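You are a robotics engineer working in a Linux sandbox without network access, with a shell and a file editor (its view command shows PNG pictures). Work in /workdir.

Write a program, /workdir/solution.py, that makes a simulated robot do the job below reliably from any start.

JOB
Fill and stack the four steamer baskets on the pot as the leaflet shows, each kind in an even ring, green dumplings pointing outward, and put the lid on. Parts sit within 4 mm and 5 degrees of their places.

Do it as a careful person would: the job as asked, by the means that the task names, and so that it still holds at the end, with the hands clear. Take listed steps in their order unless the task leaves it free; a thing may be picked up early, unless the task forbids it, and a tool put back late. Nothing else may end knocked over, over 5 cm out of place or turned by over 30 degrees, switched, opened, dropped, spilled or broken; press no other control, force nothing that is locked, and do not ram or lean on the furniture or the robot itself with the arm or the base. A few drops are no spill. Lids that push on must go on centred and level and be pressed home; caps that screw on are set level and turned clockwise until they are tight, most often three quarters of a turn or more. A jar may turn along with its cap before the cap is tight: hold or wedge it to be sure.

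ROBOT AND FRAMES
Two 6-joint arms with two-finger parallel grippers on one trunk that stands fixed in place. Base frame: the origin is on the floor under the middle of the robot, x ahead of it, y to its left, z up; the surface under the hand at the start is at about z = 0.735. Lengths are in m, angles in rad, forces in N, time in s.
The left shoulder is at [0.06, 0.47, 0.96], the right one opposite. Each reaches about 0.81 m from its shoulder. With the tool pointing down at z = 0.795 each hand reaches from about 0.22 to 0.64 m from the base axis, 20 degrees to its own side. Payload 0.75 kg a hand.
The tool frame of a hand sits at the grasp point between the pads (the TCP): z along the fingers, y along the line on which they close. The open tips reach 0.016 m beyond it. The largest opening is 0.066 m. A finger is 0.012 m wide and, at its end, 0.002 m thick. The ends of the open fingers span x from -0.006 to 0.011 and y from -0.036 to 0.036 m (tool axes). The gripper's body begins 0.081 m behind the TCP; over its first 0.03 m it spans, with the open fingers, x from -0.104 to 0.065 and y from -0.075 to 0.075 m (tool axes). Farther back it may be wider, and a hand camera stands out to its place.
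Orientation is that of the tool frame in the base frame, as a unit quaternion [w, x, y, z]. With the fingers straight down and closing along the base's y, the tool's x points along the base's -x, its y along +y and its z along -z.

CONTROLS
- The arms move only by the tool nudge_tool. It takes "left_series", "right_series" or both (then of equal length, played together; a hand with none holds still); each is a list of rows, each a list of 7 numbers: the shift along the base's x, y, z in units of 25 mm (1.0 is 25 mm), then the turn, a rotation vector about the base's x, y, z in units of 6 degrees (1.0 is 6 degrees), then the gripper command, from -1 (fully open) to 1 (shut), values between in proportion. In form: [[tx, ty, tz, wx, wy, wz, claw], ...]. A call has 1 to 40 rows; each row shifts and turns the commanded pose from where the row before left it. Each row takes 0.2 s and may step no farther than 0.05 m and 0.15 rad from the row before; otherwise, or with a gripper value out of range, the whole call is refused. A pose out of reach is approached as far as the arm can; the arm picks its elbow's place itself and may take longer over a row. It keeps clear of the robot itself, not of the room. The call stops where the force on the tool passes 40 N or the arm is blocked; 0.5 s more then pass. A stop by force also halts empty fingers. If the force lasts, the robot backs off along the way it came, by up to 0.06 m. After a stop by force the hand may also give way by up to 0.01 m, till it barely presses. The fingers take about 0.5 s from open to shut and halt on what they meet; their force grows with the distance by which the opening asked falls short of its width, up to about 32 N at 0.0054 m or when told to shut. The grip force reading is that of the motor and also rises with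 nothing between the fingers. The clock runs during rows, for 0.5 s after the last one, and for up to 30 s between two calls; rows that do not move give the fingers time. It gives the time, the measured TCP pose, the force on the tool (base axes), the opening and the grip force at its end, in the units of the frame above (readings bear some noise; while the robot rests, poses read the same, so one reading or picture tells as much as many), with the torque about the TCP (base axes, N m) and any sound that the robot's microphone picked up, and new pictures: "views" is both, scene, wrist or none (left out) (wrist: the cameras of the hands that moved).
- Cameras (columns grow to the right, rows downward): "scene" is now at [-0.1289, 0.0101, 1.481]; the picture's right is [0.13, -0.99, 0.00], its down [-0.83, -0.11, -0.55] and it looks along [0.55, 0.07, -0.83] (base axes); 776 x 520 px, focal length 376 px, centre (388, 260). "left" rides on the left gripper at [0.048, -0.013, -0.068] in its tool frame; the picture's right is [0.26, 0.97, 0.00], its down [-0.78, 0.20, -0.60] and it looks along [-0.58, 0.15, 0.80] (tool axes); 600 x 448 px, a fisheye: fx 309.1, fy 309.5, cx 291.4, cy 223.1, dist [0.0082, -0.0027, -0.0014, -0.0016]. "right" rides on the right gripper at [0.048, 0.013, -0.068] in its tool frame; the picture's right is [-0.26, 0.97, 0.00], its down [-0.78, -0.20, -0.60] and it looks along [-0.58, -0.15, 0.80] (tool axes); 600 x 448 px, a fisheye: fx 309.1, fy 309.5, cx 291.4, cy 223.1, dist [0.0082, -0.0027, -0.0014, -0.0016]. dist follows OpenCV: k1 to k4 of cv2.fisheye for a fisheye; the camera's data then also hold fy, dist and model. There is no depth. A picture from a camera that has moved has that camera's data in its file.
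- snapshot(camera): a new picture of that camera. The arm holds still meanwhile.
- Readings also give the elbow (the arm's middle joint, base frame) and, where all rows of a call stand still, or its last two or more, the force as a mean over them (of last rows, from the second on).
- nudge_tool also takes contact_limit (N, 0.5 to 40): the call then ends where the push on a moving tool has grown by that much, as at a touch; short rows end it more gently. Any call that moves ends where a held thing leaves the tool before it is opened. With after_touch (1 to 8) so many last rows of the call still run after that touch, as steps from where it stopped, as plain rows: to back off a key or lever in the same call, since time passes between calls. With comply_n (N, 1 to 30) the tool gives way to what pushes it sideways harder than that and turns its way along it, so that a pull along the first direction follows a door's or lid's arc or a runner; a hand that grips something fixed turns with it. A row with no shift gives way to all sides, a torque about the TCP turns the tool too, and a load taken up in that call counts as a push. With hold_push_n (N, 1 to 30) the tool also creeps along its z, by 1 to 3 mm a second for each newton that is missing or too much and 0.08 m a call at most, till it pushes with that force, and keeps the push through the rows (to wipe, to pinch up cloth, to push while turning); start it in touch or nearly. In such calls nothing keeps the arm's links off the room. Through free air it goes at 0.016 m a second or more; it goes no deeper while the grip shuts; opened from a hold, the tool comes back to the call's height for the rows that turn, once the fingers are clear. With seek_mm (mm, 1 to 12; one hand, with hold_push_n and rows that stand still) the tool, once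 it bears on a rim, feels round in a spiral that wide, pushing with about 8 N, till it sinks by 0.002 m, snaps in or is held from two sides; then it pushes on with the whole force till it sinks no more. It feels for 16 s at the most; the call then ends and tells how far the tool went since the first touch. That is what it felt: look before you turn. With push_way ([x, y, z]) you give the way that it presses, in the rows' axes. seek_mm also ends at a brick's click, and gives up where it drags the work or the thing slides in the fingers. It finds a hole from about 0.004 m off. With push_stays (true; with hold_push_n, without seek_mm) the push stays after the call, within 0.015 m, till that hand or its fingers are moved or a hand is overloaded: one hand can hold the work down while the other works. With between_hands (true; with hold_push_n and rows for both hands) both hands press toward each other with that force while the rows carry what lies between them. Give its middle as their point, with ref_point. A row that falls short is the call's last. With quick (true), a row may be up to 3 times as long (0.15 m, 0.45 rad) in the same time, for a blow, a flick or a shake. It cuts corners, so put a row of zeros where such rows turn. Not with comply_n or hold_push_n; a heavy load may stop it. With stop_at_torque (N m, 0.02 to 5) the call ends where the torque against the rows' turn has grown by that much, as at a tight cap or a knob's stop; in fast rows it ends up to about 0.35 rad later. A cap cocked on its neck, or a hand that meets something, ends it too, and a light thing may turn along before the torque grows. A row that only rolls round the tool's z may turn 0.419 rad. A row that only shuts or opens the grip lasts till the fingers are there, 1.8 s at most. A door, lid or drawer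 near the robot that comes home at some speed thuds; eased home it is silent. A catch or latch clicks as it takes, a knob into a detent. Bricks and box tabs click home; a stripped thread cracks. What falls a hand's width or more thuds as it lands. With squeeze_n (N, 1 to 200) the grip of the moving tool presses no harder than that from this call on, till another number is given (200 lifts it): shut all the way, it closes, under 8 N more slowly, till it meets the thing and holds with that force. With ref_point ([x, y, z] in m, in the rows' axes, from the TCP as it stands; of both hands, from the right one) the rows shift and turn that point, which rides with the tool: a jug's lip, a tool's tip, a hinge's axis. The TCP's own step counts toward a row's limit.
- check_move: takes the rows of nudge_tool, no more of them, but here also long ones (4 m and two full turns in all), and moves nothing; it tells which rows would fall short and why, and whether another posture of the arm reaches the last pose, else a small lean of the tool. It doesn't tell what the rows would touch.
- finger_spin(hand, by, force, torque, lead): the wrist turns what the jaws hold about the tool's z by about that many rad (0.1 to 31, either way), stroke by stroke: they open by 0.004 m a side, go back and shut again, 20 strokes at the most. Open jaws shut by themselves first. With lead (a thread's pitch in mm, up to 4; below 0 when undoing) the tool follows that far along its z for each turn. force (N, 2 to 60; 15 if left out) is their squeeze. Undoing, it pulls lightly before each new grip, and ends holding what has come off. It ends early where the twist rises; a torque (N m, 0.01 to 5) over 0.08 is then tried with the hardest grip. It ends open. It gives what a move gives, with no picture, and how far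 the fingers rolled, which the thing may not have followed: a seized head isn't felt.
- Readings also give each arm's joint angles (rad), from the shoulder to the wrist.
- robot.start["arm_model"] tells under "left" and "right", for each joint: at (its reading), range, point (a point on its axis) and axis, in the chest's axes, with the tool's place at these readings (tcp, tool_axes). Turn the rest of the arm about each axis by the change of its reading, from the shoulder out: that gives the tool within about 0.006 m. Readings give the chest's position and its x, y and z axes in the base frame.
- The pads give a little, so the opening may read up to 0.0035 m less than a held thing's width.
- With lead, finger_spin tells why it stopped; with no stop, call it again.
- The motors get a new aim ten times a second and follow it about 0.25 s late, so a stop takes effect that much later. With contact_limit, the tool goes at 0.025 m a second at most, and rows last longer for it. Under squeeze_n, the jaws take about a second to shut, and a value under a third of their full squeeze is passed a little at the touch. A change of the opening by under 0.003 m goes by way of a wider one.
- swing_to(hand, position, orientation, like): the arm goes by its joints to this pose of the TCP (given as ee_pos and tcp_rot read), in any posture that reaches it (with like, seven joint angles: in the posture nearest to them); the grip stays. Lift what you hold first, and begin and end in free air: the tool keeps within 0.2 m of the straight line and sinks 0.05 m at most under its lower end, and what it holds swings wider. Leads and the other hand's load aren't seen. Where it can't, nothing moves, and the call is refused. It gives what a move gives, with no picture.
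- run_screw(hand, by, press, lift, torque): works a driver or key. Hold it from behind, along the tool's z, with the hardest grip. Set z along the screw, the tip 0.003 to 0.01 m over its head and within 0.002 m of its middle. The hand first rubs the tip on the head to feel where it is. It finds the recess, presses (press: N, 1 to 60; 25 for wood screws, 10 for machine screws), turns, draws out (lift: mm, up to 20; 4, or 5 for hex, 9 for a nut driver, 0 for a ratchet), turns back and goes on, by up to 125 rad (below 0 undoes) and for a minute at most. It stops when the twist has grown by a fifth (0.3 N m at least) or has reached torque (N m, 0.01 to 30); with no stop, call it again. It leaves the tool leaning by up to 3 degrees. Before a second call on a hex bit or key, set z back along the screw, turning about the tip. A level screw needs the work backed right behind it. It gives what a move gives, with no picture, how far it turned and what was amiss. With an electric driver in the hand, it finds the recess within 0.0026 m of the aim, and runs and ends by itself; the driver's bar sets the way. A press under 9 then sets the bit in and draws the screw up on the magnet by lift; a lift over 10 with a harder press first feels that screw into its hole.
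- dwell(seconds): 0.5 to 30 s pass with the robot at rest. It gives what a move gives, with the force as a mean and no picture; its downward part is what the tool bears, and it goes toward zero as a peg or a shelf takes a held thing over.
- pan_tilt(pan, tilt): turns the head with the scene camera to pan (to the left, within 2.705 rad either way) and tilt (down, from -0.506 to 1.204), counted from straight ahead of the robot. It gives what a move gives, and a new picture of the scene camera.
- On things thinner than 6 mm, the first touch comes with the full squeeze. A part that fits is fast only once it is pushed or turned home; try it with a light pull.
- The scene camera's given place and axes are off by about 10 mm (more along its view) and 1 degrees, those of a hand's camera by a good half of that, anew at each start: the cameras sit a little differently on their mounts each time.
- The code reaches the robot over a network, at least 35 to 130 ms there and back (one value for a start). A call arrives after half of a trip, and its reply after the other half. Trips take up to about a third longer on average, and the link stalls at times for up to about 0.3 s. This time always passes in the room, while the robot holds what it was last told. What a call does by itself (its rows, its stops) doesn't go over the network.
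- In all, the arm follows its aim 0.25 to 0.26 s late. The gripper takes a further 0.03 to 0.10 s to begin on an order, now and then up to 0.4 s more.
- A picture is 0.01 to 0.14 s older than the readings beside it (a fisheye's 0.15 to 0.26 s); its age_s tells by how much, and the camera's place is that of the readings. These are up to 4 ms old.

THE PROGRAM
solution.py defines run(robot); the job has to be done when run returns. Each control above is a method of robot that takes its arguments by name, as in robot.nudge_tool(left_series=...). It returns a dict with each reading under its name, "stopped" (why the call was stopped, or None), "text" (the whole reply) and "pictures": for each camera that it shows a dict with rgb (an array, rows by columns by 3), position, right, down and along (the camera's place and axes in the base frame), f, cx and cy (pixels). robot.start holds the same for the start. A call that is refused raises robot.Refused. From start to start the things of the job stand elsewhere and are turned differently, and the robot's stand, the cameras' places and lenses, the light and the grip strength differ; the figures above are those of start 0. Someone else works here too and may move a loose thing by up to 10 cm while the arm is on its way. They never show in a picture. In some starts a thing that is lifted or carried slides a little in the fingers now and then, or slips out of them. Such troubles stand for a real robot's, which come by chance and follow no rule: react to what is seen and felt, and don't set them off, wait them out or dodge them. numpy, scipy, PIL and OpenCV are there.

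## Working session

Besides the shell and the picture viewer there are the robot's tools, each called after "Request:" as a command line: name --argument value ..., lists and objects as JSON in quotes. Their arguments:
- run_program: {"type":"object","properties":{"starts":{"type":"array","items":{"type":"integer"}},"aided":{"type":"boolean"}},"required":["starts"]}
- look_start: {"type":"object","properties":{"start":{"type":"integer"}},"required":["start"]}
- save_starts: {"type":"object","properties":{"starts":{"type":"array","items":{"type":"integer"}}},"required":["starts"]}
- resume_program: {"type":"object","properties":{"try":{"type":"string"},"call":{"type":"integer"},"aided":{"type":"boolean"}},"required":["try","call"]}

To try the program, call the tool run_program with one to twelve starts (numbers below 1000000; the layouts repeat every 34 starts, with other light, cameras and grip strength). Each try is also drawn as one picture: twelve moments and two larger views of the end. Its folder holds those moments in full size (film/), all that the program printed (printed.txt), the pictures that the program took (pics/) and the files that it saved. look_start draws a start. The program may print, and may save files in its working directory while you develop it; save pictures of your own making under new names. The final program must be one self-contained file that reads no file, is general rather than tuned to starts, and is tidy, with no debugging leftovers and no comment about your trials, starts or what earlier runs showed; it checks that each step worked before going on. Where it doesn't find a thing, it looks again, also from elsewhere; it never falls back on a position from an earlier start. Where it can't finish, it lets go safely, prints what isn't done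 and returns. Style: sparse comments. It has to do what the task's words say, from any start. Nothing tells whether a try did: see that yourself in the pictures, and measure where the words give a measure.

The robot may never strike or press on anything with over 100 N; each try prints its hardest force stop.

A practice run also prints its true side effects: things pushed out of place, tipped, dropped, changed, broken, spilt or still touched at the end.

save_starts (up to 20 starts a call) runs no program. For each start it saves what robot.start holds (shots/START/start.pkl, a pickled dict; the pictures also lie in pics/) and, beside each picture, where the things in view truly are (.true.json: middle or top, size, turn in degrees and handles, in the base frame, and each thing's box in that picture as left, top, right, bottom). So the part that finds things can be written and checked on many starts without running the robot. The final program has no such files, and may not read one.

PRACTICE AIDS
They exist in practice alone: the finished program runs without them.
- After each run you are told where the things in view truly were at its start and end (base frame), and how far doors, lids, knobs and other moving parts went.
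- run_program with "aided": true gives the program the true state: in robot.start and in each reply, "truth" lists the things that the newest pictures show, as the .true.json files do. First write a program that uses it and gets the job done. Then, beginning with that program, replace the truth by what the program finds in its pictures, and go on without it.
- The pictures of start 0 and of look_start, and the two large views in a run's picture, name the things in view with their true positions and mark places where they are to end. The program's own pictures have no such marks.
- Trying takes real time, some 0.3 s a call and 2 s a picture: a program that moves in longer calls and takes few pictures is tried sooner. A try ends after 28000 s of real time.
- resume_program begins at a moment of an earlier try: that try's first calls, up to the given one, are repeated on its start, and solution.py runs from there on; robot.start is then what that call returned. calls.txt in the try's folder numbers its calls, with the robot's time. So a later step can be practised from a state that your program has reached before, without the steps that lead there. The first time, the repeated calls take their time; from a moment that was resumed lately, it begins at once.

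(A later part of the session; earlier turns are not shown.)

```bash
cd /workdir; sed -n 312,495p src/f_job.py
```

```text
    def grasp_plan(self, arm, piece, anyhow=False):
        """How to take a piece, upright as a basket needs it or anyhow: the poses above it and at it, and the opening."""
        inside = piece in self.filling
        height = max(self.cone_height[arm], 0.008) if piece.kind == "cone" else 0.012
        stretches = [(lean, short) for lean in np.arange(0, 1 if anyhow else 0.01, 0.05) for short in (0, 0.004, 0.008)
                     if not short or lean > 0.7 and short < {"cone": 0, "dumpling": 0.01}.get(piece.kind, 0.005)]
        yaws = YAWS if piece.kind != "dumpling" else piece.yaw + (YAWS if anyhow else np.array([0, np.pi]))
        for margin in (0.008,) if inside else (0.02, 0.01):
            options = []
            for yaw in yaws:
                askew = abs(np.sin(yaw - piece.yaw)) * (piece.kind == "dumpling")
                for lean, short in stretches:
                    if askew < 0.9 and (lean == 0 or np.cos(yaw - arm.heading(piece.p)) > 0.4):
                        pose = gripping(piece.p + (height + 0.004 * np.sin(lean)) * UP - short * way(yaw), facing(yaw, lean))
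                        above = pose[0] + 0.056 * UP - 0.02 * np.sin(lean) * way(yaw), pose[1]
                        options.append((3 * lean + 2 * askew + 200 * short, [above, pose]))
            opening = min(FOOD[piece.kind].width + margin, OPEN)
            plan = self.room.choose(arm, options, hand_points(opening), [piece])
            if plan:
                askew = abs(plan[1][1][:, 1] @ piece.R[:, 0]) * (piece.kind == "dumpling")
                return *plan, opening + 0.015 * askew
        return None

    def pick(self, arm, piece, anyhow=False):
        for _ in range(3):
            plan = self.grasp_plan(arm, piece, anyhow)
            if plan is None:
                break
            arm.opening = plan[2]
            self.go(arm, *plan[0])
            before = piece.p
            if not self.spot(arm.view(), piece):
                self.phantoms.append(piece)
                raise Mishap(f"the {piece.kind} isn't where it was")
            plan = self.grasp_plan(arm, piece, anyhow)
            if plan and np.linalg.norm(piece.p - before) < 0.015:
                above, pose, _ = plan
                self.descend(arm, above, pose)
                yaw = bearing(pose[1][:, 1]) - np.pi / 2
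                piece.R = piece.R @ level(yaw - piece.yaw - wrap(yaw - piece.yaw, np.pi) * (piece.kind == "dumpling"))
                self.take(arm, piece)
                if piece in self.filling:
                    self.filling.remove(piece)
                arm.move(raised(pose, 0.012), pace=0.006)
                arm.move(above, pace=0.025)
                return self.check_load(arm)
        raise Mishap(f"the {arm.side} hand can't get at the {piece.kind}")

    def release_plan(self, arm, places, height):
        """Of places (cost, point, yaw) for the held piece, the poses above the best one and at it, or None."""
        held = arm.held
        options = []
        for cost, point, yaw in places:
            R = level(yaw) @ held.R.T
            pose = point + 0.0007 * UP - R @ held.p, R
            options.append((cost, [raised(pose, height), pose]))
        return self.room.choose(arm, options, np.vstack([hand_points(arm.width + 0.009), held.body()[::3]]))

    def free_spots(self, arm, aside):
        """Spots on the mat for the held piece, the best first: between the arms, or aside from there."""
        field = self.room.field
        cells = GRID[::4, ::4][field.cells[::4, ::4]] + MAT * UP
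        x, y, _ = cells.T
        own, left, right = (np.hypot(*(cells - each.shoulder)[:, :2].T) for each in (arm, self.left, self.right))
        own -= 0.2 * np.sin(np.pi - arm.held.tilt)
        free = np.min([np.hypot(*(cells - thing.p)[:, :2].T) - (0.14 if thing.kind in CIRCLES else 0.02)
                       for thing in self.room.things], 0)
        costs = 60 * np.maximum(0.07 - free, 0) + 30 * np.maximum(field.front + 0.06 - x, 0) + \
            (10 * own + 20 * np.maximum(0.65 - np.maximum(left, right), 0) if aside else 10 * np.maximum(own, left))
        usable = (free > 0.025) & (own < 0.59) & (x > field.front + 0.03) & (y > field.right + 0.06) & (y < self.pot.p[1])
        spots = []
        for cell in cells[usable][np.argsort(costs[usable])]:
            if len(spots) < 15 and all(apart(cell, spot) > 0.02 for spot in spots):
                spots.append(cell)
        return spots

    def put_down(self, arm, aside=False):
        """Stands the held piece on the mat, out of the way or, if that can be, where the left hand gets at it."""
        best = None
        for spot in self.free_spots(arm, aside):
            yaws = list(YAWS)
            if arm.held.kind == "dumpling" and not aside:
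                yaws = [yaw for yaw in yaws if self.grasp_plan(self.left, Thing("dumpling", spot, level(yaw)))] or yaws
            plan = self.release_plan(arm, [(0, spot, yaw) for yaw in yaws], 0.05)
            best = best or plan
            if plan and (aside or self.grasp_plan(self.left, arm.held.moved(*plan[1]))):
                best = plan
                break
        if best is None:
            raise Mishap(f"there is no room to put the {arm.held.kind} down")
        above, pose = best
        self.go(arm, *above)
        arm.move(pose, pace=0.02)
        self.let_go(arm, arm.width + 0.016)
        arm.load.p, arm.load.R = at_height(arm.load.p, MAT), level(arm.load.yaw)
        arm.move(above)

    def mover(self, piece):
        return next((arm for arm in (self.right, self.left) if self.grasp_plan(arm, piece, True)), None)

    def shift(self, piece, aside=False):
        arm = self.mover(piece) or self.right
        self.park(self.left if arm is self.right and self.left.p[1] < self.pot.p[1] - 0.15 else self.right)
        self.pick(arm, piece, True)
        self.put_down(arm, aside)
        self.park(self.right)

    def gather(self):
        """Brings in what only the left arm reaches, which it can't do over the stack."""
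        self.park(self.left)
        for piece in self.note_food([self.head.view()]):
            if apart(piece.p, self.right.shoulder) > 0.72 and 0.57 < apart(piece.p, self.left.shoulder) and \
                    not self.grasp_plan(self.left, piece) and self.mover(piece) is self.left:
                self.shift(piece, aside=True)

    def fetch(self, kind):
        """Takes a piece into the left hand; one that lies too far is first brought nearer."""
        pieces = self.loose_pieces(kind)
        piece = next((piece for piece in pieces if self.grasp_plan(self.left, piece)), None)
        if piece is None:
            pieces.sort(key=lambda piece: np.hypot(*piece.p[:2]))
            piece = next(filter(self.mover, pieces), pieces[0])
            around = [other for other in self.room.of_kind(*FOOD)
                      if 0 < apart(other.p, piece.p) < 0.15 and other not in self.filling]
            for other in sorted(around, key=lambda other: apart(other.p, piece.p - 0.06 * way(0.5))):
                if not self.mover(piece) and self.mover(other):
                    self.shift(other, aside=True)
            self.shift(piece)
        self.pick(self.left, piece)

    def slots(self, kind):
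        """The places of the ring in the top basket; the first lies square to the pot's handles."""
        food = FOOD[kind]
        angles = self.pot.yaw + np.pi / 2 + np.arange(food.count) * 2 * np.pi / food.count
        return [Thing(kind, self.stack[-1].p - FLOOR * UP + food.ring * way(angle), level(angle)) for angle in angles]

    def empty_slots(self, kind):
        return [slot for slot in self.slots(kind) if not any(fills(piece, slot) for piece in self.filling)]

    def strays(self, kind):
        return [piece for piece in self.filling if not any(fills(piece, slot) for slot in self.slots(kind))]

    def inspect(self, kind):
        """Notes what is in the top basket; what seems amiss is looked at from a second side."""
        basket, expected, views = self.stack[-1], len(self.filling), []
        for _ in range(2):
            side = bearing(self.left.R[:, 1]) - np.pi / 2
            yaws = [yaw for yaw in YAWS if not views or np.cos(yaw - side) < 0]
            views.append(self.look_down_on(basket, yaws))
            floor, tight, fits = basket.p[2] - FLOOR, resting(kind, 0.0007), []
            for view in views:
                ground = disc_colour(view, basket.p, 0.074, 0.078) - RIM_OVER_MAT
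                for piece in find_food(view, kind, cells_near(basket.p, 0.07), floor, ground) + self.filling:
                    guess = Thing(kind, at_height(piece.p, floor), level(piece.yaw))
                    fits.append(refine(views, search(view, guess, 0.008, tight).thing, tight, (3, 2, 2)))
            found = distinct([fit for fit in fits if fit.good], 0.022)
            self.room.things = [thing for thing in self.room.things if thing not in self.filling] + found
            self.filling = found
            if len(found) == expected and not self.strays(kind):
                break

    def place(self, kind):
        arm, basket = self.left, self.stack[-1]

        def plan(slots):
            here = arm.held.moved(arm.p, arm.R).p
            turns = (0, np.pi) if kind == "dumpling" else np.r_[np.linspace(-0.45, 0.45, 7), np.pi]
            places = [(min(abs(off), 0.5) + 20 * apart(slot.p, here), slot.p, slot.yaw + np.pi + off)
                      for slot in slots for off in turns]
            poses = self.release_plan(arm, places, FLOOR + 0.016)
            if poses is None:
                raise Mishap(f"there is no room for the {kind} in the basket")
            return poses

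        self.go(arm, *plan(self.empty_slots(kind))[0])
        view = arm.view()
        if not self.check_hold(arm, view):
            self.check_load(arm)
        view.hide(arm.held.moved(arm.p, arm.R).body()[::5])
        fit = refine([view], basket, resting("basket", 0.002, 0.01))
        if fit.quality < 0.4 or apart(fit.thing.p, basket.p) > 0.006:
            raise Mishap("the basket isn't where it was")
        basket.p = (basket.p + fit.thing.p) / 2
        above, pose = plan(self.empty_slots(kind))
```

```bash
cd /workdir; for s in 5 10 26; do echo == $s; grep -v '^ ' runs/043_start$s/printed.txt | tail -40; ls runs/043_start$s/dbg | tail -40 | tr '\n' ' '; done; cat dv.py; cat tmp/tt.py
```

```text
== 5
add_piece: the left arm was stopped in row 11 (left hand): the held thing left the tool; the commanded pose is now the measured one
add_piece: no bun is in sight
add_piece: no bun is in sight
add_piece: no bun is in sight
add_piece: no bun is in sight
add_piece: no bun is in sight
FAILED at the buns GiveUp('no bun is in sight')
0274_check_hold.pkl 0274_place.pkl 0284_spot.pkl 0286_inspect.pkl 0286_spot.pkl 0287_food.pkl 0289_food.pkl 0293_food.pkl 0297_food.pkl 0301_food.pkl 0307_inspect.pkl 0307_spot.pkl 0308_food.pkl 0310_food.pkl 0314_food.pkl 0318_food.pkl 0322_food.pkl 0328_inspect.pkl 0328_spot.pkl 0329_food.pkl 0331_food.pkl 0335_food.pkl 0339_food.pkl 0343_food.pkl 0349_spot.pkl 0351_inspect.pkl 0351_spot.pkl 0352_food.pkl 0354_food.pkl 0358_food.pkl 0362_food.pkl 0366_food.pkl 0372_spot.pkl 0374_inspect.pkl 0374_spot.pkl 0375_food.pkl 0377_food.pkl 0381_food.pkl 0385_food.pkl 0389_food.pkl == 10
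add_piece: the left arm was stopped in row 3 (left hand): the held thing left the tool; the commanded pose is now the measured one
add_piece: the right arm was stopped in row 3 (right hand): the held thing left the tool; the commanded pose is now the measured one
add_piece: no bun is in sight
add_piece: no bun is in sight
add_piece: no bun is in sight
add_piece: no bun is in sight
add_piece: no bun is in sight
FAILED at the buns GiveUp('no bun is in sight')
0255_spot.pkl 0257_inspect.pkl 0257_spot.pkl 0258_food.pkl 0260_food.pkl 0264_food.pkl 0268_food.pkl 0272_food.pkl 0278_spot.pkl 0280_inspect.pkl 0280_spot.pkl 0281_food.pkl 0283_food.pkl 0287_food.pkl 0291_food.pkl 0295_food.pkl 0301_spot.pkl 0303_inspect.pkl 0303_spot.pkl 0304_food.pkl 0306_food.pkl 0310_food.pkl 0314_food.pkl 0318_food.pkl 0324_spot.pkl 0326_inspect.pkl 0326_spot.pkl 0327_food.pkl 0329_food.pkl 0333_food.pkl 0337_food.pkl 0341_food.pkl 0347_spot.pkl 0349_inspect.pkl 0349_spot.pkl 0350_food.pkl 0352_food.pkl 0356_food.pkl 0360_food.pkl 0364_food.pkl == 26
add_piece: the left arm was stopped in row 3 (left hand): the held thing left the tool; the commanded pose is now the measured one
add_piece: the right arm was stopped in row 5 (right hand): the held thing left the tool; the commanded pose is now the measured one
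add_piece: the left arm was stopped in row 4 (left hand): the held thing left the tool; the commanded pose is now the measured one
add_piece: the right arm was stopped in row 12 (right hand): the held thing left the tool; the commanded pose is now the measured one
add_piece: the left arm was stopped in row 4 (left hand): the held thing left the tool; the commanded pose is now the measured one
add_piece: the left arm was stopped in row 7 (left hand): the held thing left the tool; the commanded pose is now the measured one
add_piece: the left arm was stopped in row 4 (left hand): the held thing left the tool; the commanded pose is now the measured one
add_piece: the left arm was stopped in row 1 (left hand): the held thing left the tool; the commanded pose is now the measured one
FAILED at the dumplings GiveUp('the left arm was stopped in row 1 (left hand): the held thing left the tool; the commanded pose is now the measured one')
1107_spot.pkl 1126_inspect.pkl 1126_spot.pkl 1127_food.pkl 1129_spot.pkl 1146_spot.pkl 1153_check_hold.pkl 1153_place.pkl 1159_inspect.pkl 1159_spot.pkl 1160_food.pkl 1162_spot.pkl 1176_spot.pkl 1187_inspect.pkl 1187_spot.pkl 1188_food.pkl 1190_spot.pkl 1198_check_hold.pkl 1198_place.pkl 1205_inspect.pkl 1205_spot.pkl 1206_food.pkl 1208_spot.pkl 1222_inspect.pkl 1222_spot.pkl 1223_food.pkl 1225_spot.pkl 1237_spot.pkl 1254_inspect.pkl 1254_spot.pkl 1255_food.pkl 1257_spot.pkl 1267_inspect.pkl 1267_spot.pkl 1268_food.pkl 1270_spot.pkl 1284_inspect.pkl 1284_spot.pkl 1285_food.pkl 1287_spot.pkl from dev import *
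def kept(f):
    D=pickle.load(open(f,'rb')); pic=dict(D['pic'],rgb=cv2.imdecode(D['pic']['rgb'],1)); v=View(pic,D['pose']); v.hidden=cv2.imdecode(D['hidden'],0).astype(np.float32)
    return v,[Thing(*t) for t in D['things']]
if __name__=='__main__':
    d=glob.glob(f'/workdir/runs/{sys.argv[1]}')[0]; sc=float(sys.argv[2]); ims=[]
    for n in sys.argv[3:]:
        for f in sorted(glob.glob(f'{d}/dbg/{int(n):04d}_*.pkl' if n.isdigit() else f'{d}/dbg/*_{n}.pkl')):
            v,T=kept(f); ims.append(lab(show(v,T[1:] if len(T)==2 and T[0].kind==T[1].kind else T,sc,mask=False),f.split('/')[-1][:-4]))
    sheet(ims,min(len(ims),int(1900/ims[0].shape[1])))
def job_of(d,n=1):
    import io
    class U(pickle.Unpickler):
        def persistent_load(s,n): return None if n=='view' else type('R',(),{}) if n=='_Robot' else getattr(S,n)
    job=U(io.BytesIO(pickle.load(open(f'{d}/state{n}.pkl','rb'))[2])).load(); job.room.attempt=0; return job
def tool_of(arm,v):
    R=v.axes@(turn(arm.errors[12:])@arm.eye_axes).T; return v.eye-R@arm.eye,R
import pickle,sys
def load(run):
    f=open(f'/workdir/runs/{run}/truth.pkl','rb'); out=[]
    while True:
        try: out.append(pickle.load(f))
        except EOFError: return out
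if __name__=='__main__':
    for c,T in load(sys.argv[1]):
        if int(sys.argv[3])<=c<=int(sys.argv[4]):
            print(c,' | '.join('%s %s t%s y%s'%(t['name'][-10:],t.get('centre') or t.get('top'),t.get('tilt'),t.get('turn',t.get('yaw'))) for t in T if sys.argv[2] in t['name']))
```

```bash
cd /workdir; python3 dv.py 043_start5 1 307 374; cp tmp/a.png tmp/b5.png; python3 dv.py 043_start10 1 257 349; cp tmp/a.png tmp/b10.png;  python3 dv.py 043_start26 1 1257 1287; cp tmp/a.png tmp/b26.png; python3 tmp/tt.py 043_start5 bun 150 400 | cut -c1-250 | uniq -f1; python3 tmp/tt.py 043_start10 bun 100 400 | cut -c1-250| uniq -f1
```

```text
150  white bun [0.346, 0.143, 0.907] t1 y178.0 |  white bun [0.34, -0.215, 0.763] t0 y-9.0 |  white bun [0.303, -0.281, 0.763] t0 y166.0
151  white bun [0.346, 0.143, 0.906] t1 y178.0 |  white bun [0.34, -0.215, 0.763] t0 y-9.0 |  white bun [0.303, -0.281, 0.763] t0 y166.0
152  white bun [0.346, 0.145, 0.846] t1 y177.0 |  white bun [0.34, -0.215, 0.763] t0 y-9.0 |  white bun [0.303, -0.281, 0.763] t0 y166.0
153  white bun [0.346, 0.146, 0.844] t0 y178.0 |  white bun [0.34, -0.215, 0.763] t0 y-9.0 |  white bun [0.303, -0.281, 0.763] t0 y166.0
154  white bun [0.346, 0.146, 0.843] t0 y178.0 |  white bun [0.34, -0.215, 0.763] t0 y-9.0 |  white bun [0.303, -0.281, 0.763] t0 y166.0
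155  white bun [0.346, 0.147, 0.843] t0 y178.0 |  white bun [0.34, -0.215, 0.763] t0 y-9.0 |  white bun [0.303, -0.281, 0.763] t0 y166.0
164  white bun [0.346, 0.147, 0.843] t0 y178.0 |  white bun [0.341, -0.216, 0.764] t0 y-8.0 |  white bun [0.303, -0.281, 0.763] t0 y166.0
165  white bun [0.346, 0.147, 0.843] t0 y178.0 |  white bun [0.339, -0.217, 0.775] t1 y-8.0 |  white bun [0.303, -0.281, 0.763] t0 y166.0
166  white bun [0.346, 0.147, 0.843] t0 y178.0 |  white bun [0.339, -0.215, 0.82] t1 y-8.0 |  white bun [0.303, -0.281, 0.763] t0 y166.0
167  white bun [0.346, 0.147, 0.843] t0 y178.0 |  white bun [0.339, -0.214, 0.821] t1 y-8.0 |  white bun [0.303, -0.281, 0.763] t0 y166.0
168  white bun [0.346, 0.147, 0.843] t0 y178.0 |  white bun [0.348, -0.037, 0.813] t0 y7.0 |  white bun [0.303, -0.281, 0.763] t0 y166.0
169  white bun [0.346, 0.147, 0.843] t0 y178.0 |  white bun [0.35, -0.029, 0.764] t0 y6.0 |  white bun [0.303, -0.281, 0.763] t0 y166.0
170  white bun [0.346, 0.147, 0.843] t0 y178.0 |  white bun [0.35, -0.029, 0.763] t0 y6.0 |  white bun [0.303, -0.281, 0.763] t0 y166.0
179  white bun [0.346, 0.147, 0.843] t0 y178.0 |  white bun [0.349, -0.028, 0.764] t0 y6.0 |  white bun [0.303, -0.281, 0.763] t0 y166.0
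180  white bun [0.346, 0.147, 0.843] t0 y178.0 |  white bun [0.348, -0.026, 0.77] t1 y6.0 |  white bun [0.303, -0.281, 0.763] t0 y166.0
181  white bun [0.346, 0.147, 0.843] t0 y178.0 |  white bun [0.352, -0.031, 0.824] t2 y5.0 |  white bun [0.303, -0.281, 0.763] t0 y166.0
182  white bun [0.346, 0.147, 0.843] t0 y178.0 |  white bun [0.352, -0.031, 0.825] t2 y5.0 |  white bun [0.303, -0.281, 0.763] t0 y166.0
183  white bun [0.346, 0.147, 0.843] t0 y178.0 |  white bun [0.393, 0.004, 0.763] t143 y-86.0 |  white bun [0.303, -0.281, 0.763] t0 y166.0
205  white bun [0.346, 0.147, 0.843] t0 y178.0 |  white bun [0.393, 0.006, 0.763] t144 y-85.0 |  white bun [0.303, -0.281, 0.763] t0 y166.0
206  white bun [0.346, 0.147, 0.843] t0 y178.0 |  white bun [0.391, 0.004, 0.77] t142 y-85.0 |  white bun [0.303, -0.281, 0.763] t0 y166.0
207  white bun [0.346, 0.147, 0.843] t0 y178.0 |  white bun [0.392, 0.003, 0.821] t143 y-85.0 |  white bun [0.303, -0.281, 0.763] t0 y166.0
208  white bun [0.346, 0.147, 0.843] t0 y178.0 |  white bun [0.393, 0.003, 0.822] t143 y-85.0 |  white bun [0.303, -0.281, 0.763] t0 y166.0
209  white bun [0.346, 0.147, 0.843] t0 y178.0 |  white bun [0.404, 0.176, 0.898] t144 y-87.0 |  white bun [0.303, -0.281, 0.763] t0 y166.0
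211  white bun [0.346, 0.147, 0.843] t0 y178.0 |  white bun [0.403, 0.177, 0.843] t143 y-86.0 |  white bun [0.303, -0.281, 0.763] t0 y166.0
212  white bun [0.346, 0.147, 0.843] t0 y178.0 |  white bun [0.402, 0.177, 0.843] t144 y-85.0 |  white bun [0.303, -0.281, 0.763] t0 y166.0
213  white bun [0.346, 0.147, 0.843] t0 y178.0 |  white bun [0.402, 0.177, 0.843] t143 y-85.0 |  white bun [0.303, -0.281, 0.763] t0 y166.0
214  white bun [0.346, 0.146, 0.843] t0 y178.0 |  white bun [0.402, 0.177, 0.843] t143 y-85.0 |  white bun [0.303, -0.281, 0.763] t0 y166.0
215  white bun [0.345, 0.147, 0.843] t0 y178.0 |  white bun [0.397, 0.185, 0.843] t143 y-88.0 |  white bun [0.303, -0.281, 0.763] t0 y166.0
232  white bun [0.345, 0.147, 0.843] t0 y178.0 |  white bun [0.397, 0.185, 0.843] t143 y-88.0 |  white bun [0.304, -0.283, 0.764] t0 y166.0
233  white bun [0.345, 0.147, 0.843] t0 y178.0 |  white bun [0.397, 0.185, 0.843] t143 y-88.0 |  white bun [0.303, -0.283, 0.772] t0 y165.0
234  white bun [0.345, 0.147, 0.843] t0 y178.0 |  white bun [0.397, 0.185, 0.843] t143 y-88.0 |  white bun [0.303, -0.283, 0.819] t0 y165.0
236  white bun [0.345, 0.147, 0.843] t0 y178.0 |  white bun [0.397, 0.185, 0.843] t143 y-88.0 |  white bun [0.347, -0.033, 0.81] t2 y-176.0
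237  white bun [0.345, 0.147, 0.843] t0 y178.0 |  white bun [0.397, 0.185, 0.843] t143 y-88.0 |  white bun [0.348, -0.032, 0.764] t2 y-176.0
238  white bun [0.345, 0.147, 0.843] t0 y178.0 |  white bun [0.397, 0.185, 0.843] t143 y-88.0 |  white bun [0.348, -0.032, 0.763] t0 y-176.0
246  white bun [0.345, 0.147, 0.843] t0 y178.0 |  white bun [0.397, 0.185, 0.843] t143 y-88.0 |  white bun [0.347, -0.032, 0.765] t1 y-176.0
247  white bun [0.345, 0.147, 0.843] t0 y178.0 |  white bun [0.397, 0.185, 0.843] t143 y-88.0 |  white bun [0.35, -0.035, 0.775] t0 y-177.0
248  white bun [0.345, 0.147, 0.843] t0 y178.0 |  white bun [0.397, 0.185, 0.843] t143 y-88.0 |  white bun [0.348, -0.033, 0.819] t1 y-176.0
249  white bun [0.345, 0.147, 0.843] t0 y178.0 |  white bun [0.397, 0.185, 0.843] t143 y-88.0 |  white bun [0.348, -0.033, 0.819] t1 y-177.0
250  white bun [0.345, 0.147, 0.843] t0 y178.0 |  white bun [0.397, 0.185, 0.843] t143 y-88.0 |  white bun [0.407, 0.175, 0.913] t2 y97.0
251  white bun [0.345, 0.147, 0.843] t0 y178.0 |  white bun [0.397, 0.185, 0.843] t143 y-88.0 |  white bun [0.407, 0.175, 0.912] t2 y97.0
252  white bun [0.345, 0.147, 0.843] t0 y178.0 |  white bun [0.368, 0.182, 0.844] t136 y-94.0 |  white bun [0.412, 0.179, 0.851] t37 y105.0
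253  white bun [0.345, 0.147, 0.843] t0 y178.0 |  white bun [0.362, 0.183, 0.845] t132 y-98.0 |  white bun [0.409, 0.177, 0.85] t28 y104.0
254  white bun [0.345, 0.147, 0.843] t0 y178.0 |  white bun [0.363, 0.183, 0.845] t132 y-98.0 |  white bun [0.409, 0.177, 0.85] t28 y104.0
255  white bun [0.345, 0.147, 0.843] t0 y178.0 |  white bun [0.363, 0.183, 0.845] t132 y-98.0 |  white bun [0.411, 0.177, 0.85] t27 y105.0
256  white bun [0.345, 0.146, 0.843] t0 y178.0 |  white bun [0.362, 0.182, 0.845] t132 y-99.0 |  white bun [0.41, 0.176, 0.849] t24 y105.0
257  white bun [0.345, 0.146, 0.843] t0 y178.0 |  white bun [0.362, 0.182, 0.845] t132 y-99.0 |  white bun [0.41, 0.176, 0.849] t23 y103.0
264  white bun [0.345, 0.146, 0.844] t0 y178.0 |  white bun [0.363, 0.182, 0.845] t131 y-99.0 |  white bun [0.41, 0.176, 0.849] t23 y103.0
265  white bun [0.347, 0.146, 0.85] t5 y178.0 |  white bun [0.365, 0.182, 0.851] t128 y-98.0 |  white bun [0.413, 0.175, 0.852] t27 y102.0
266  white bun [0.347, 0.146, 0.85] t4 y177.0 |  white bun [0.365, 0.182, 0.851] t128 y-99.0 |  white bun [0.413, 0.175, 0.852] t26 y102.0
267  white bun [0.346, 0.146, 0.846] t2 y177.0 |  white bun [0.364, 0.182, 0.848] t130 y-99.0 |  white bun [0.412, 0.175, 0.851] t24 y102.0
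268  white bun [0.347, 0.146, 0.848] t3 y177.0 |  white bun [0.365, 0.182, 0.85] t129 y-99.0 |  white bun [0.412, 0.175, 0.851] t25 y102.0
269  white bun [0.347, 0.146, 0.844] t0 y178.0 |  white bun [0.364, 0.182, 0.845] t131 y-99.0 |  white bun [0.412, 0.174, 0.849] t23 y103.0
270  white bun [0.346, 0.146, 0.843] t0 y178.0 |  white bun [0.363, 0.183, 0.845] t131 y-99.0 |  white bun [0.411, 0.178, 0.853] t24 y104.0
271  white bun [0.346, 0.146, 0.843] t0 y178.0 |  white bun [0.363, 0.183, 0.845] t131 y-99.0 |  white bun [0.411, 0.177, 0.903] t24 y103.0
273  white bun [0.346, 0.146, 0.843] t0 y178.0 |  white bun [0.363, 0.183, 0.845] t131 y-99.0 |  white bun [0.402, 0.178, 0.909] t23 y-79.0
275  white bun [0.346, 0.146, 0.843] t0 y178.0 |  white bun [0.362, 0.183, 0.845] t131 y-99.0 |  white bun [0.407, 0.177, 0.846] t11 y-79.0
276  white bun [0.346, 0.146, 0.843] t0 y178.0 |  white bun [0.361, 0.183, 0.845] t132 y-98.0 |  white bun [0.407, 0.178, 0.846] t8 y-78.0
277  white bun [0.346, 0.146, 0.843] t0 y179.0 |  white bun [0.36, 0.184, 0.845] t131 y-98.0 |  white bun [0.405, 0.179, 0.846] t7 y-78.0
278  white bun [0.346, 0.146, 0.843] t0 y179.0 |  white bun [0.36, 0.184, 0.845] t131 y-98.0 |  white bun [0.406, 0.178, 0.846] t7 y-78.0
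279  white bun [0.346, 0.146, 0.843] t0 y179.0 |  white bun [0.36, 0.184, 0.845] t131 y-98.0 |  white bun [0.406, 0.177, 0.846] t7 y-78.0
280  white bun [0.346, 0.146, 0.843] t0 y179.0 |  white bun [0.36, 0.184, 0.845] t131 y-98.0 |  white bun [0.407, 0.178, 0.846] t7 y-78.0
281  white bun [0.346, 0.146, 0.843] t0 y179.0 |  white bun [0.36, 0.184, 0.845] t131 y-98.0 |  white bun [0.408, 0.178, 0.843] t0 y-78.0
100  white bun [0.34, -0.085, 0.763] t0 y0.0 |  white bun [0.314, -0.159, 0.763] t0 y96.0 |  white bun [0.295, -0.258, 0.763] t0 y-96.0
126  white bun [0.34, -0.085, 0.764] t0 y0.0 |  white bun [0.314, -0.159, 0.763] t0 y96.0 |  white bun [0.295, -0.258, 0.763] t0 y-96.0
127  white bun [0.339, -0.087, 0.772] t1 y0.0 |  white bun [0.314, -0.159, 0.763] t0 y96.0 |  white bun [0.295, -0.258, 0.763] t0 y-96.0
128  white bun [0.342, -0.082, 0.822] t1 y0.0 |  white bun [0.314, -0.159, 0.763] t0 y96.0 |  white bun [0.295, -0.258, 0.763] t0 y-96.0
129  white bun [0.342, -0.082, 0.823] t1 y0.0 |  white bun [0.314, -0.159, 0.763] t0 y96.0 |  white bun [0.295, -0.258, 0.763] t0 y-96.0
130  white bun [0.35, -0.001, 0.815] t0 y0.0 |  white bun [0.314, -0.159, 0.763] t0 y96.0 |  white bun [0.295, -0.258, 0.763] t0 y-96.0
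131  white bun [0.352, 0.002, 0.767] t0 y0.0 |  white bun [0.314, -0.159, 0.763] t0 y96.0 |  white bun [0.295, -0.258, 0.763] t0 y-96.0
132  white bun [0.352, 0.003, 0.763] t0 y0.0 |  white bun [0.314, -0.159, 0.763] t0 y96.0 |  white bun [0.295, -0.258, 0.763] t0 y-96.0
139  white bun [0.352, 0.002, 0.764] t0 y0.0 |  white bun [0.314, -0.159, 0.763] t0 y96.0 |  white bun [0.295, -0.258, 0.763] t0 y-96.0
140  white bun [0.35, 0.002, 0.77] t1 y-1.0 |  white bun [0.314, -0.159, 0.763] t0 y96.0 |  white bun [0.295, -0.258, 0.763] t0 y-96.0
141  white bun [0.314, -0.023, 0.763] t144 y-134.0 |  white bun [0.314, -0.159, 0.763] t0 y96.0 |  white bun [0.295, -0.258, 0.763] t0 y-96.0
142  white bun [0.314, -0.023, 0.763] t143 y-134.0 |  white bun [0.314, -0.159, 0.763] t0 y96.0 |  white bun [0.295, -0.258, 0.763] t0 y-96.0
154  white bun [0.317, -0.021, 0.763] t144 y-131.0 |  white bun [0.314, -0.159, 0.763] t0 y96.0 |  white bun [0.295, -0.258, 0.763] t0 y-96.0
155  white bun [0.317, -0.021, 0.77] t144 y-132.0 |  white bun [0.314, -0.159, 0.763] t0 y96.0 |  white bun [0.295, -0.258, 0.763] t0 y-96.0
156  white bun [0.317, -0.021, 0.819] t144 y-132.0 |  white bun [0.314, -0.159, 0.763] t0 y96.0 |  white bun [0.295, -0.258, 0.763] t0 y-96.0
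158  white bun [0.345, 0.188, 0.911] t145 y6.0 |  white bun [0.314, -0.159, 0.763] t0 y96.0 |  white bun [0.295, -0.258, 0.763] t0 y-96.0
160  white bun [0.346, 0.188, 0.85] t144 y5.0 |  white bun [0.314, -0.159, 0.763] t0 y96.0 |  white bun [0.295, -0.258, 0.763] t0 y-96.0
161  white bun [0.347, 0.188, 0.843] t143 y6.0 |  white bun [0.314, -0.159, 0.763] t0 y96.0 |  white bun [0.295, -0.258, 0.763] t0 y-96.0
162  white bun [0.347, 0.188, 0.843] t143 y7.0 |  white bun [0.314, -0.159, 0.763] t0 y96.0 |  white bun [0.295, -0.258, 0.763] t0 y-96.0
171  white bun [0.347, 0.188, 0.843] t143 y7.0 |  white bun [0.316, -0.16, 0.763] t0 y97.0 |  white bun [0.295, -0.258, 0.763] t0 y-96.0
172  white bun [0.347, 0.188, 0.843] t143 y7.0 |  white bun [0.315, -0.155, 0.778] t0 y97.0 |  white bun [0.295, -0.258, 0.763] t0 y-96.0
173  white bun [0.347, 0.188, 0.843] t143 y7.0 |  white bun [0.314, -0.157, 0.822] t1 y97.0 |  white bun [0.295, -0.258, 0.763] t0 y-96.0
174  white bun [0.347, 0.188, 0.843] t143 y7.0 |  white bun [0.315, -0.157, 0.822] t1 y97.0 |  white bun [0.295, -0.258, 0.763] t0 y-96.0
175  white bun [0.347, 0.188, 0.843] t143 y7.0 |  white bun [0.351, -0.001, 0.812] t0 y112.0 |  white bun [0.295, -0.258, 0.763] t0 y-96.0
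176  white bun [0.347, 0.188, 0.843] t143 y7.0 |  white bun [0.351, -0.001, 0.764] t0 y112.0 |  white bun [0.295, -0.258, 0.763] t0 y-96.0
177  white bun [0.347, 0.188, 0.843] t143 y7.0 |  white bun [0.351, -0.001, 0.763] t0 y112.0 |  white bun [0.295, -0.258, 0.763] t0 y-96.0
188  white bun [0.347, 0.188, 0.843] t143 y7.0 |  white bun [0.354, -0.003, 0.776] t0 y112.0 |  white bun [0.295, -0.258, 0.763] t0 y-96.0
189  white bun [0.347, 0.188, 0.843] t143 y7.0 |  white bun [0.353, -0.004, 0.823] t1 y112.0 |  white bun [0.295, -0.258, 0.763] t0 y-96.0
190  white bun [0.347, 0.188, 0.843] t143 y7.0 |  white bun [0.354, -0.004, 0.823] t1 y112.0 |  white bun [0.295, -0.258, 0.763] t0 y-96.0
191  white bun [0.347, 0.188, 0.843] t143 y7.0 |  white bun [0.351, 0.194, 0.911] t1 y-130.0 |  white bun [0.295, -0.258, 0.763] t0 y-96.0
193  white bun [0.344, 0.182, 0.843] t142 y7.0 |  white bun [0.412, 0.255, 0.845] t127 y57.0 |  white bun [0.295, -0.258, 0.763] t0 y-96.0
194  white bun [0.344, 0.183, 0.843] t142 y7.0 |  white bun [0.412, 0.255, 0.845] t127 y57.0 |  white bun [0.295, -0.258, 0.763] t0 y-96.0
195  white bun [0.343, 0.183, 0.843] t142 y7.0 |  white bun [0.412, 0.255, 0.845] t127 y57.0 |  white bun [0.295, -0.258, 0.763] t0 y-96.0
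196  white bun [0.342, 0.183, 0.843] t142 y7.0 |  white bun [0.412, 0.255, 0.845] t127 y57.0 |  white bun [0.295, -0.258, 0.763] t0 y-96.0
197  white bun [0.341, 0.184, 0.844] t141 y7.0 |  white bun [0.412, 0.255, 0.845] t127 y57.0 |  white bun [0.295, -0.258, 0.763] t0 y-96.0
199  white bun [0.342, 0.183, 0.844] t141 y6.0 |  white bun [0.412, 0.254, 0.845] t127 y57.0 |  white bun [0.295, -0.258, 0.763] t0 y-96.0
200  white bun [0.341, 0.183, 0.843] t142 y7.0 |  white bun [0.412, 0.254, 0.845] t127 y57.0 |  white bun [0.295, -0.258, 0.763] t0 y-96.0
210  white bun [0.341, 0.183, 0.843] t142 y7.0 |  white bun [0.412, 0.254, 0.845] t127 y57.0 |  white bun [0.296, -0.258, 0.763] t0 y-95.0
211  white bun [0.341, 0.183, 0.843] t142 y7.0 |  white bun [0.412, 0.254, 0.845] t127 y57.0 |  white bun [0.298, -0.255, 0.779] t1 y-95.0
212  white bun [0.341, 0.183, 0.843] t142 y7.0 |  white bun [0.412, 0.254, 0.845] t127 y57.0 |  white bun [0.299, -0.258, 0.763] t0 y-89.0
228  white bun [0.341, 0.183, 0.843] t142 y7.0 |  white bun [0.412, 0.254, 0.845] t127 y57.0 |  white bun [0.299, -0.259, 0.764] t0 y-89.0
229  white bun [0.341, 0.183, 0.843] t142 y7.0 |  white bun [0.412, 0.254, 0.845] t127 y57.0 |  white bun [0.298, -0.257, 0.777] t1 y-89.0
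230  white bun [0.341, 0.183, 0.843] t142 y7.0 |  white bun [0.412, 0.254, 0.845] t127 y57.0 |  white bun [0.297, -0.258, 0.821] t1 y-89.0
232  white bun [0.341, 0.183, 0.843] t142 y7.0 |  white bun [0.412, 0.254, 0.845] t127 y57.0 |  white bun [0.35, -0.004, 0.809] t1 y-89.0
233  white bun [0.341, 0.183, 0.843] t142 y7.0 |  white bun [0.412, 0.254, 0.845] t127 y57.0 |  white bun [0.353, 0.002, 0.767] t0 y-89.0
234  white bun [0.341, 0.183, 0.843] t142 y7.0 |  white bun [0.412, 0.254, 0.845] t127 y57.0 |  white bun [0.353, 0.002, 0.763] t0 y-89.0
241  white bun [0.341, 0.183, 0.843] t142 y7.0 |  white bun [0.412, 0.254, 0.845] t126 y57.0 |  white bun [0.352, 0.002, 0.777] t1 y-89.0
242  white bun [0.341, 0.183, 0.843] t142 y7.0 |  white bun [0.412, 0.254, 0.845] t126 y57.0 |  white bun [0.353, 0.001, 0.822] t0 y-89.0
243  white bun [0.341, 0.183, 0.843] t142 y7.0 |  white bun [0.412, 0.254, 0.845] t126 y57.0 |  white bun [0.353, 0.001, 0.823] t0 y-89.0
244  white bun [0.341, 0.183, 0.843] t142 y7.0 |  white bun [0.412, 0.254, 0.845] t126 y57.0 |  white bun [0.349, 0.186, 0.928] t2 y143.0
245  white bun [0.341, 0.183, 0.843] t142 y7.0 |  white bun [0.412, 0.254, 0.845] t126 y57.0 |  white bun [0.349, 0.195, 0.911] t2 y152.0
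246  white bun [0.341, 0.183, 0.843] t142 y7.0 |  white bun [0.412, 0.254, 0.845] t126 y57.0 |  white bun [0.349, 0.195, 0.91] t2 y152.0
247  white bun [0.343, 0.18, 0.847] t114 y-8.0 |  white bun [0.412, 0.254, 0.845] t126 y58.0 |  white bun [0.361, 0.209, 0.852] t66 y150.0
248  white bun [0.343, 0.181, 0.847] t112 y-10.0 |  white bun [0.412, 0.254, 0.845] t126 y58.0 |  white bun [0.361, 0.209, 0.852] t68 y149.0
249  white bun [0.341, 0.179, 0.847] t112 y-10.0 |  white bun [0.411, 0.252, 0.845] t126 y57.0 |  white bun [0.359, 0.207, 0.852] t68 y149.0
250  white bun [0.339, 0.178, 0.847] t112 y-11.0 |  white bun [0.41, 0.251, 0.845] t125 y57.0 |  white bun [0.358, 0.206, 0.852] t68 y148.0
251  white bun [0.339, 0.178, 0.847] t112 y-11.0 |  white bun [0.41, 0.25, 0.845] t125 y57.0 |  white bun [0.358, 0.206, 0.852] t68 y149.0
252  white bun [0.338, 0.179, 0.847] t112 y-12.0 |  white bun [0.41, 0.25, 0.845] t125 y58.0 |  white bun [0.372, 0.239, 0.843] t143 y126.0
```

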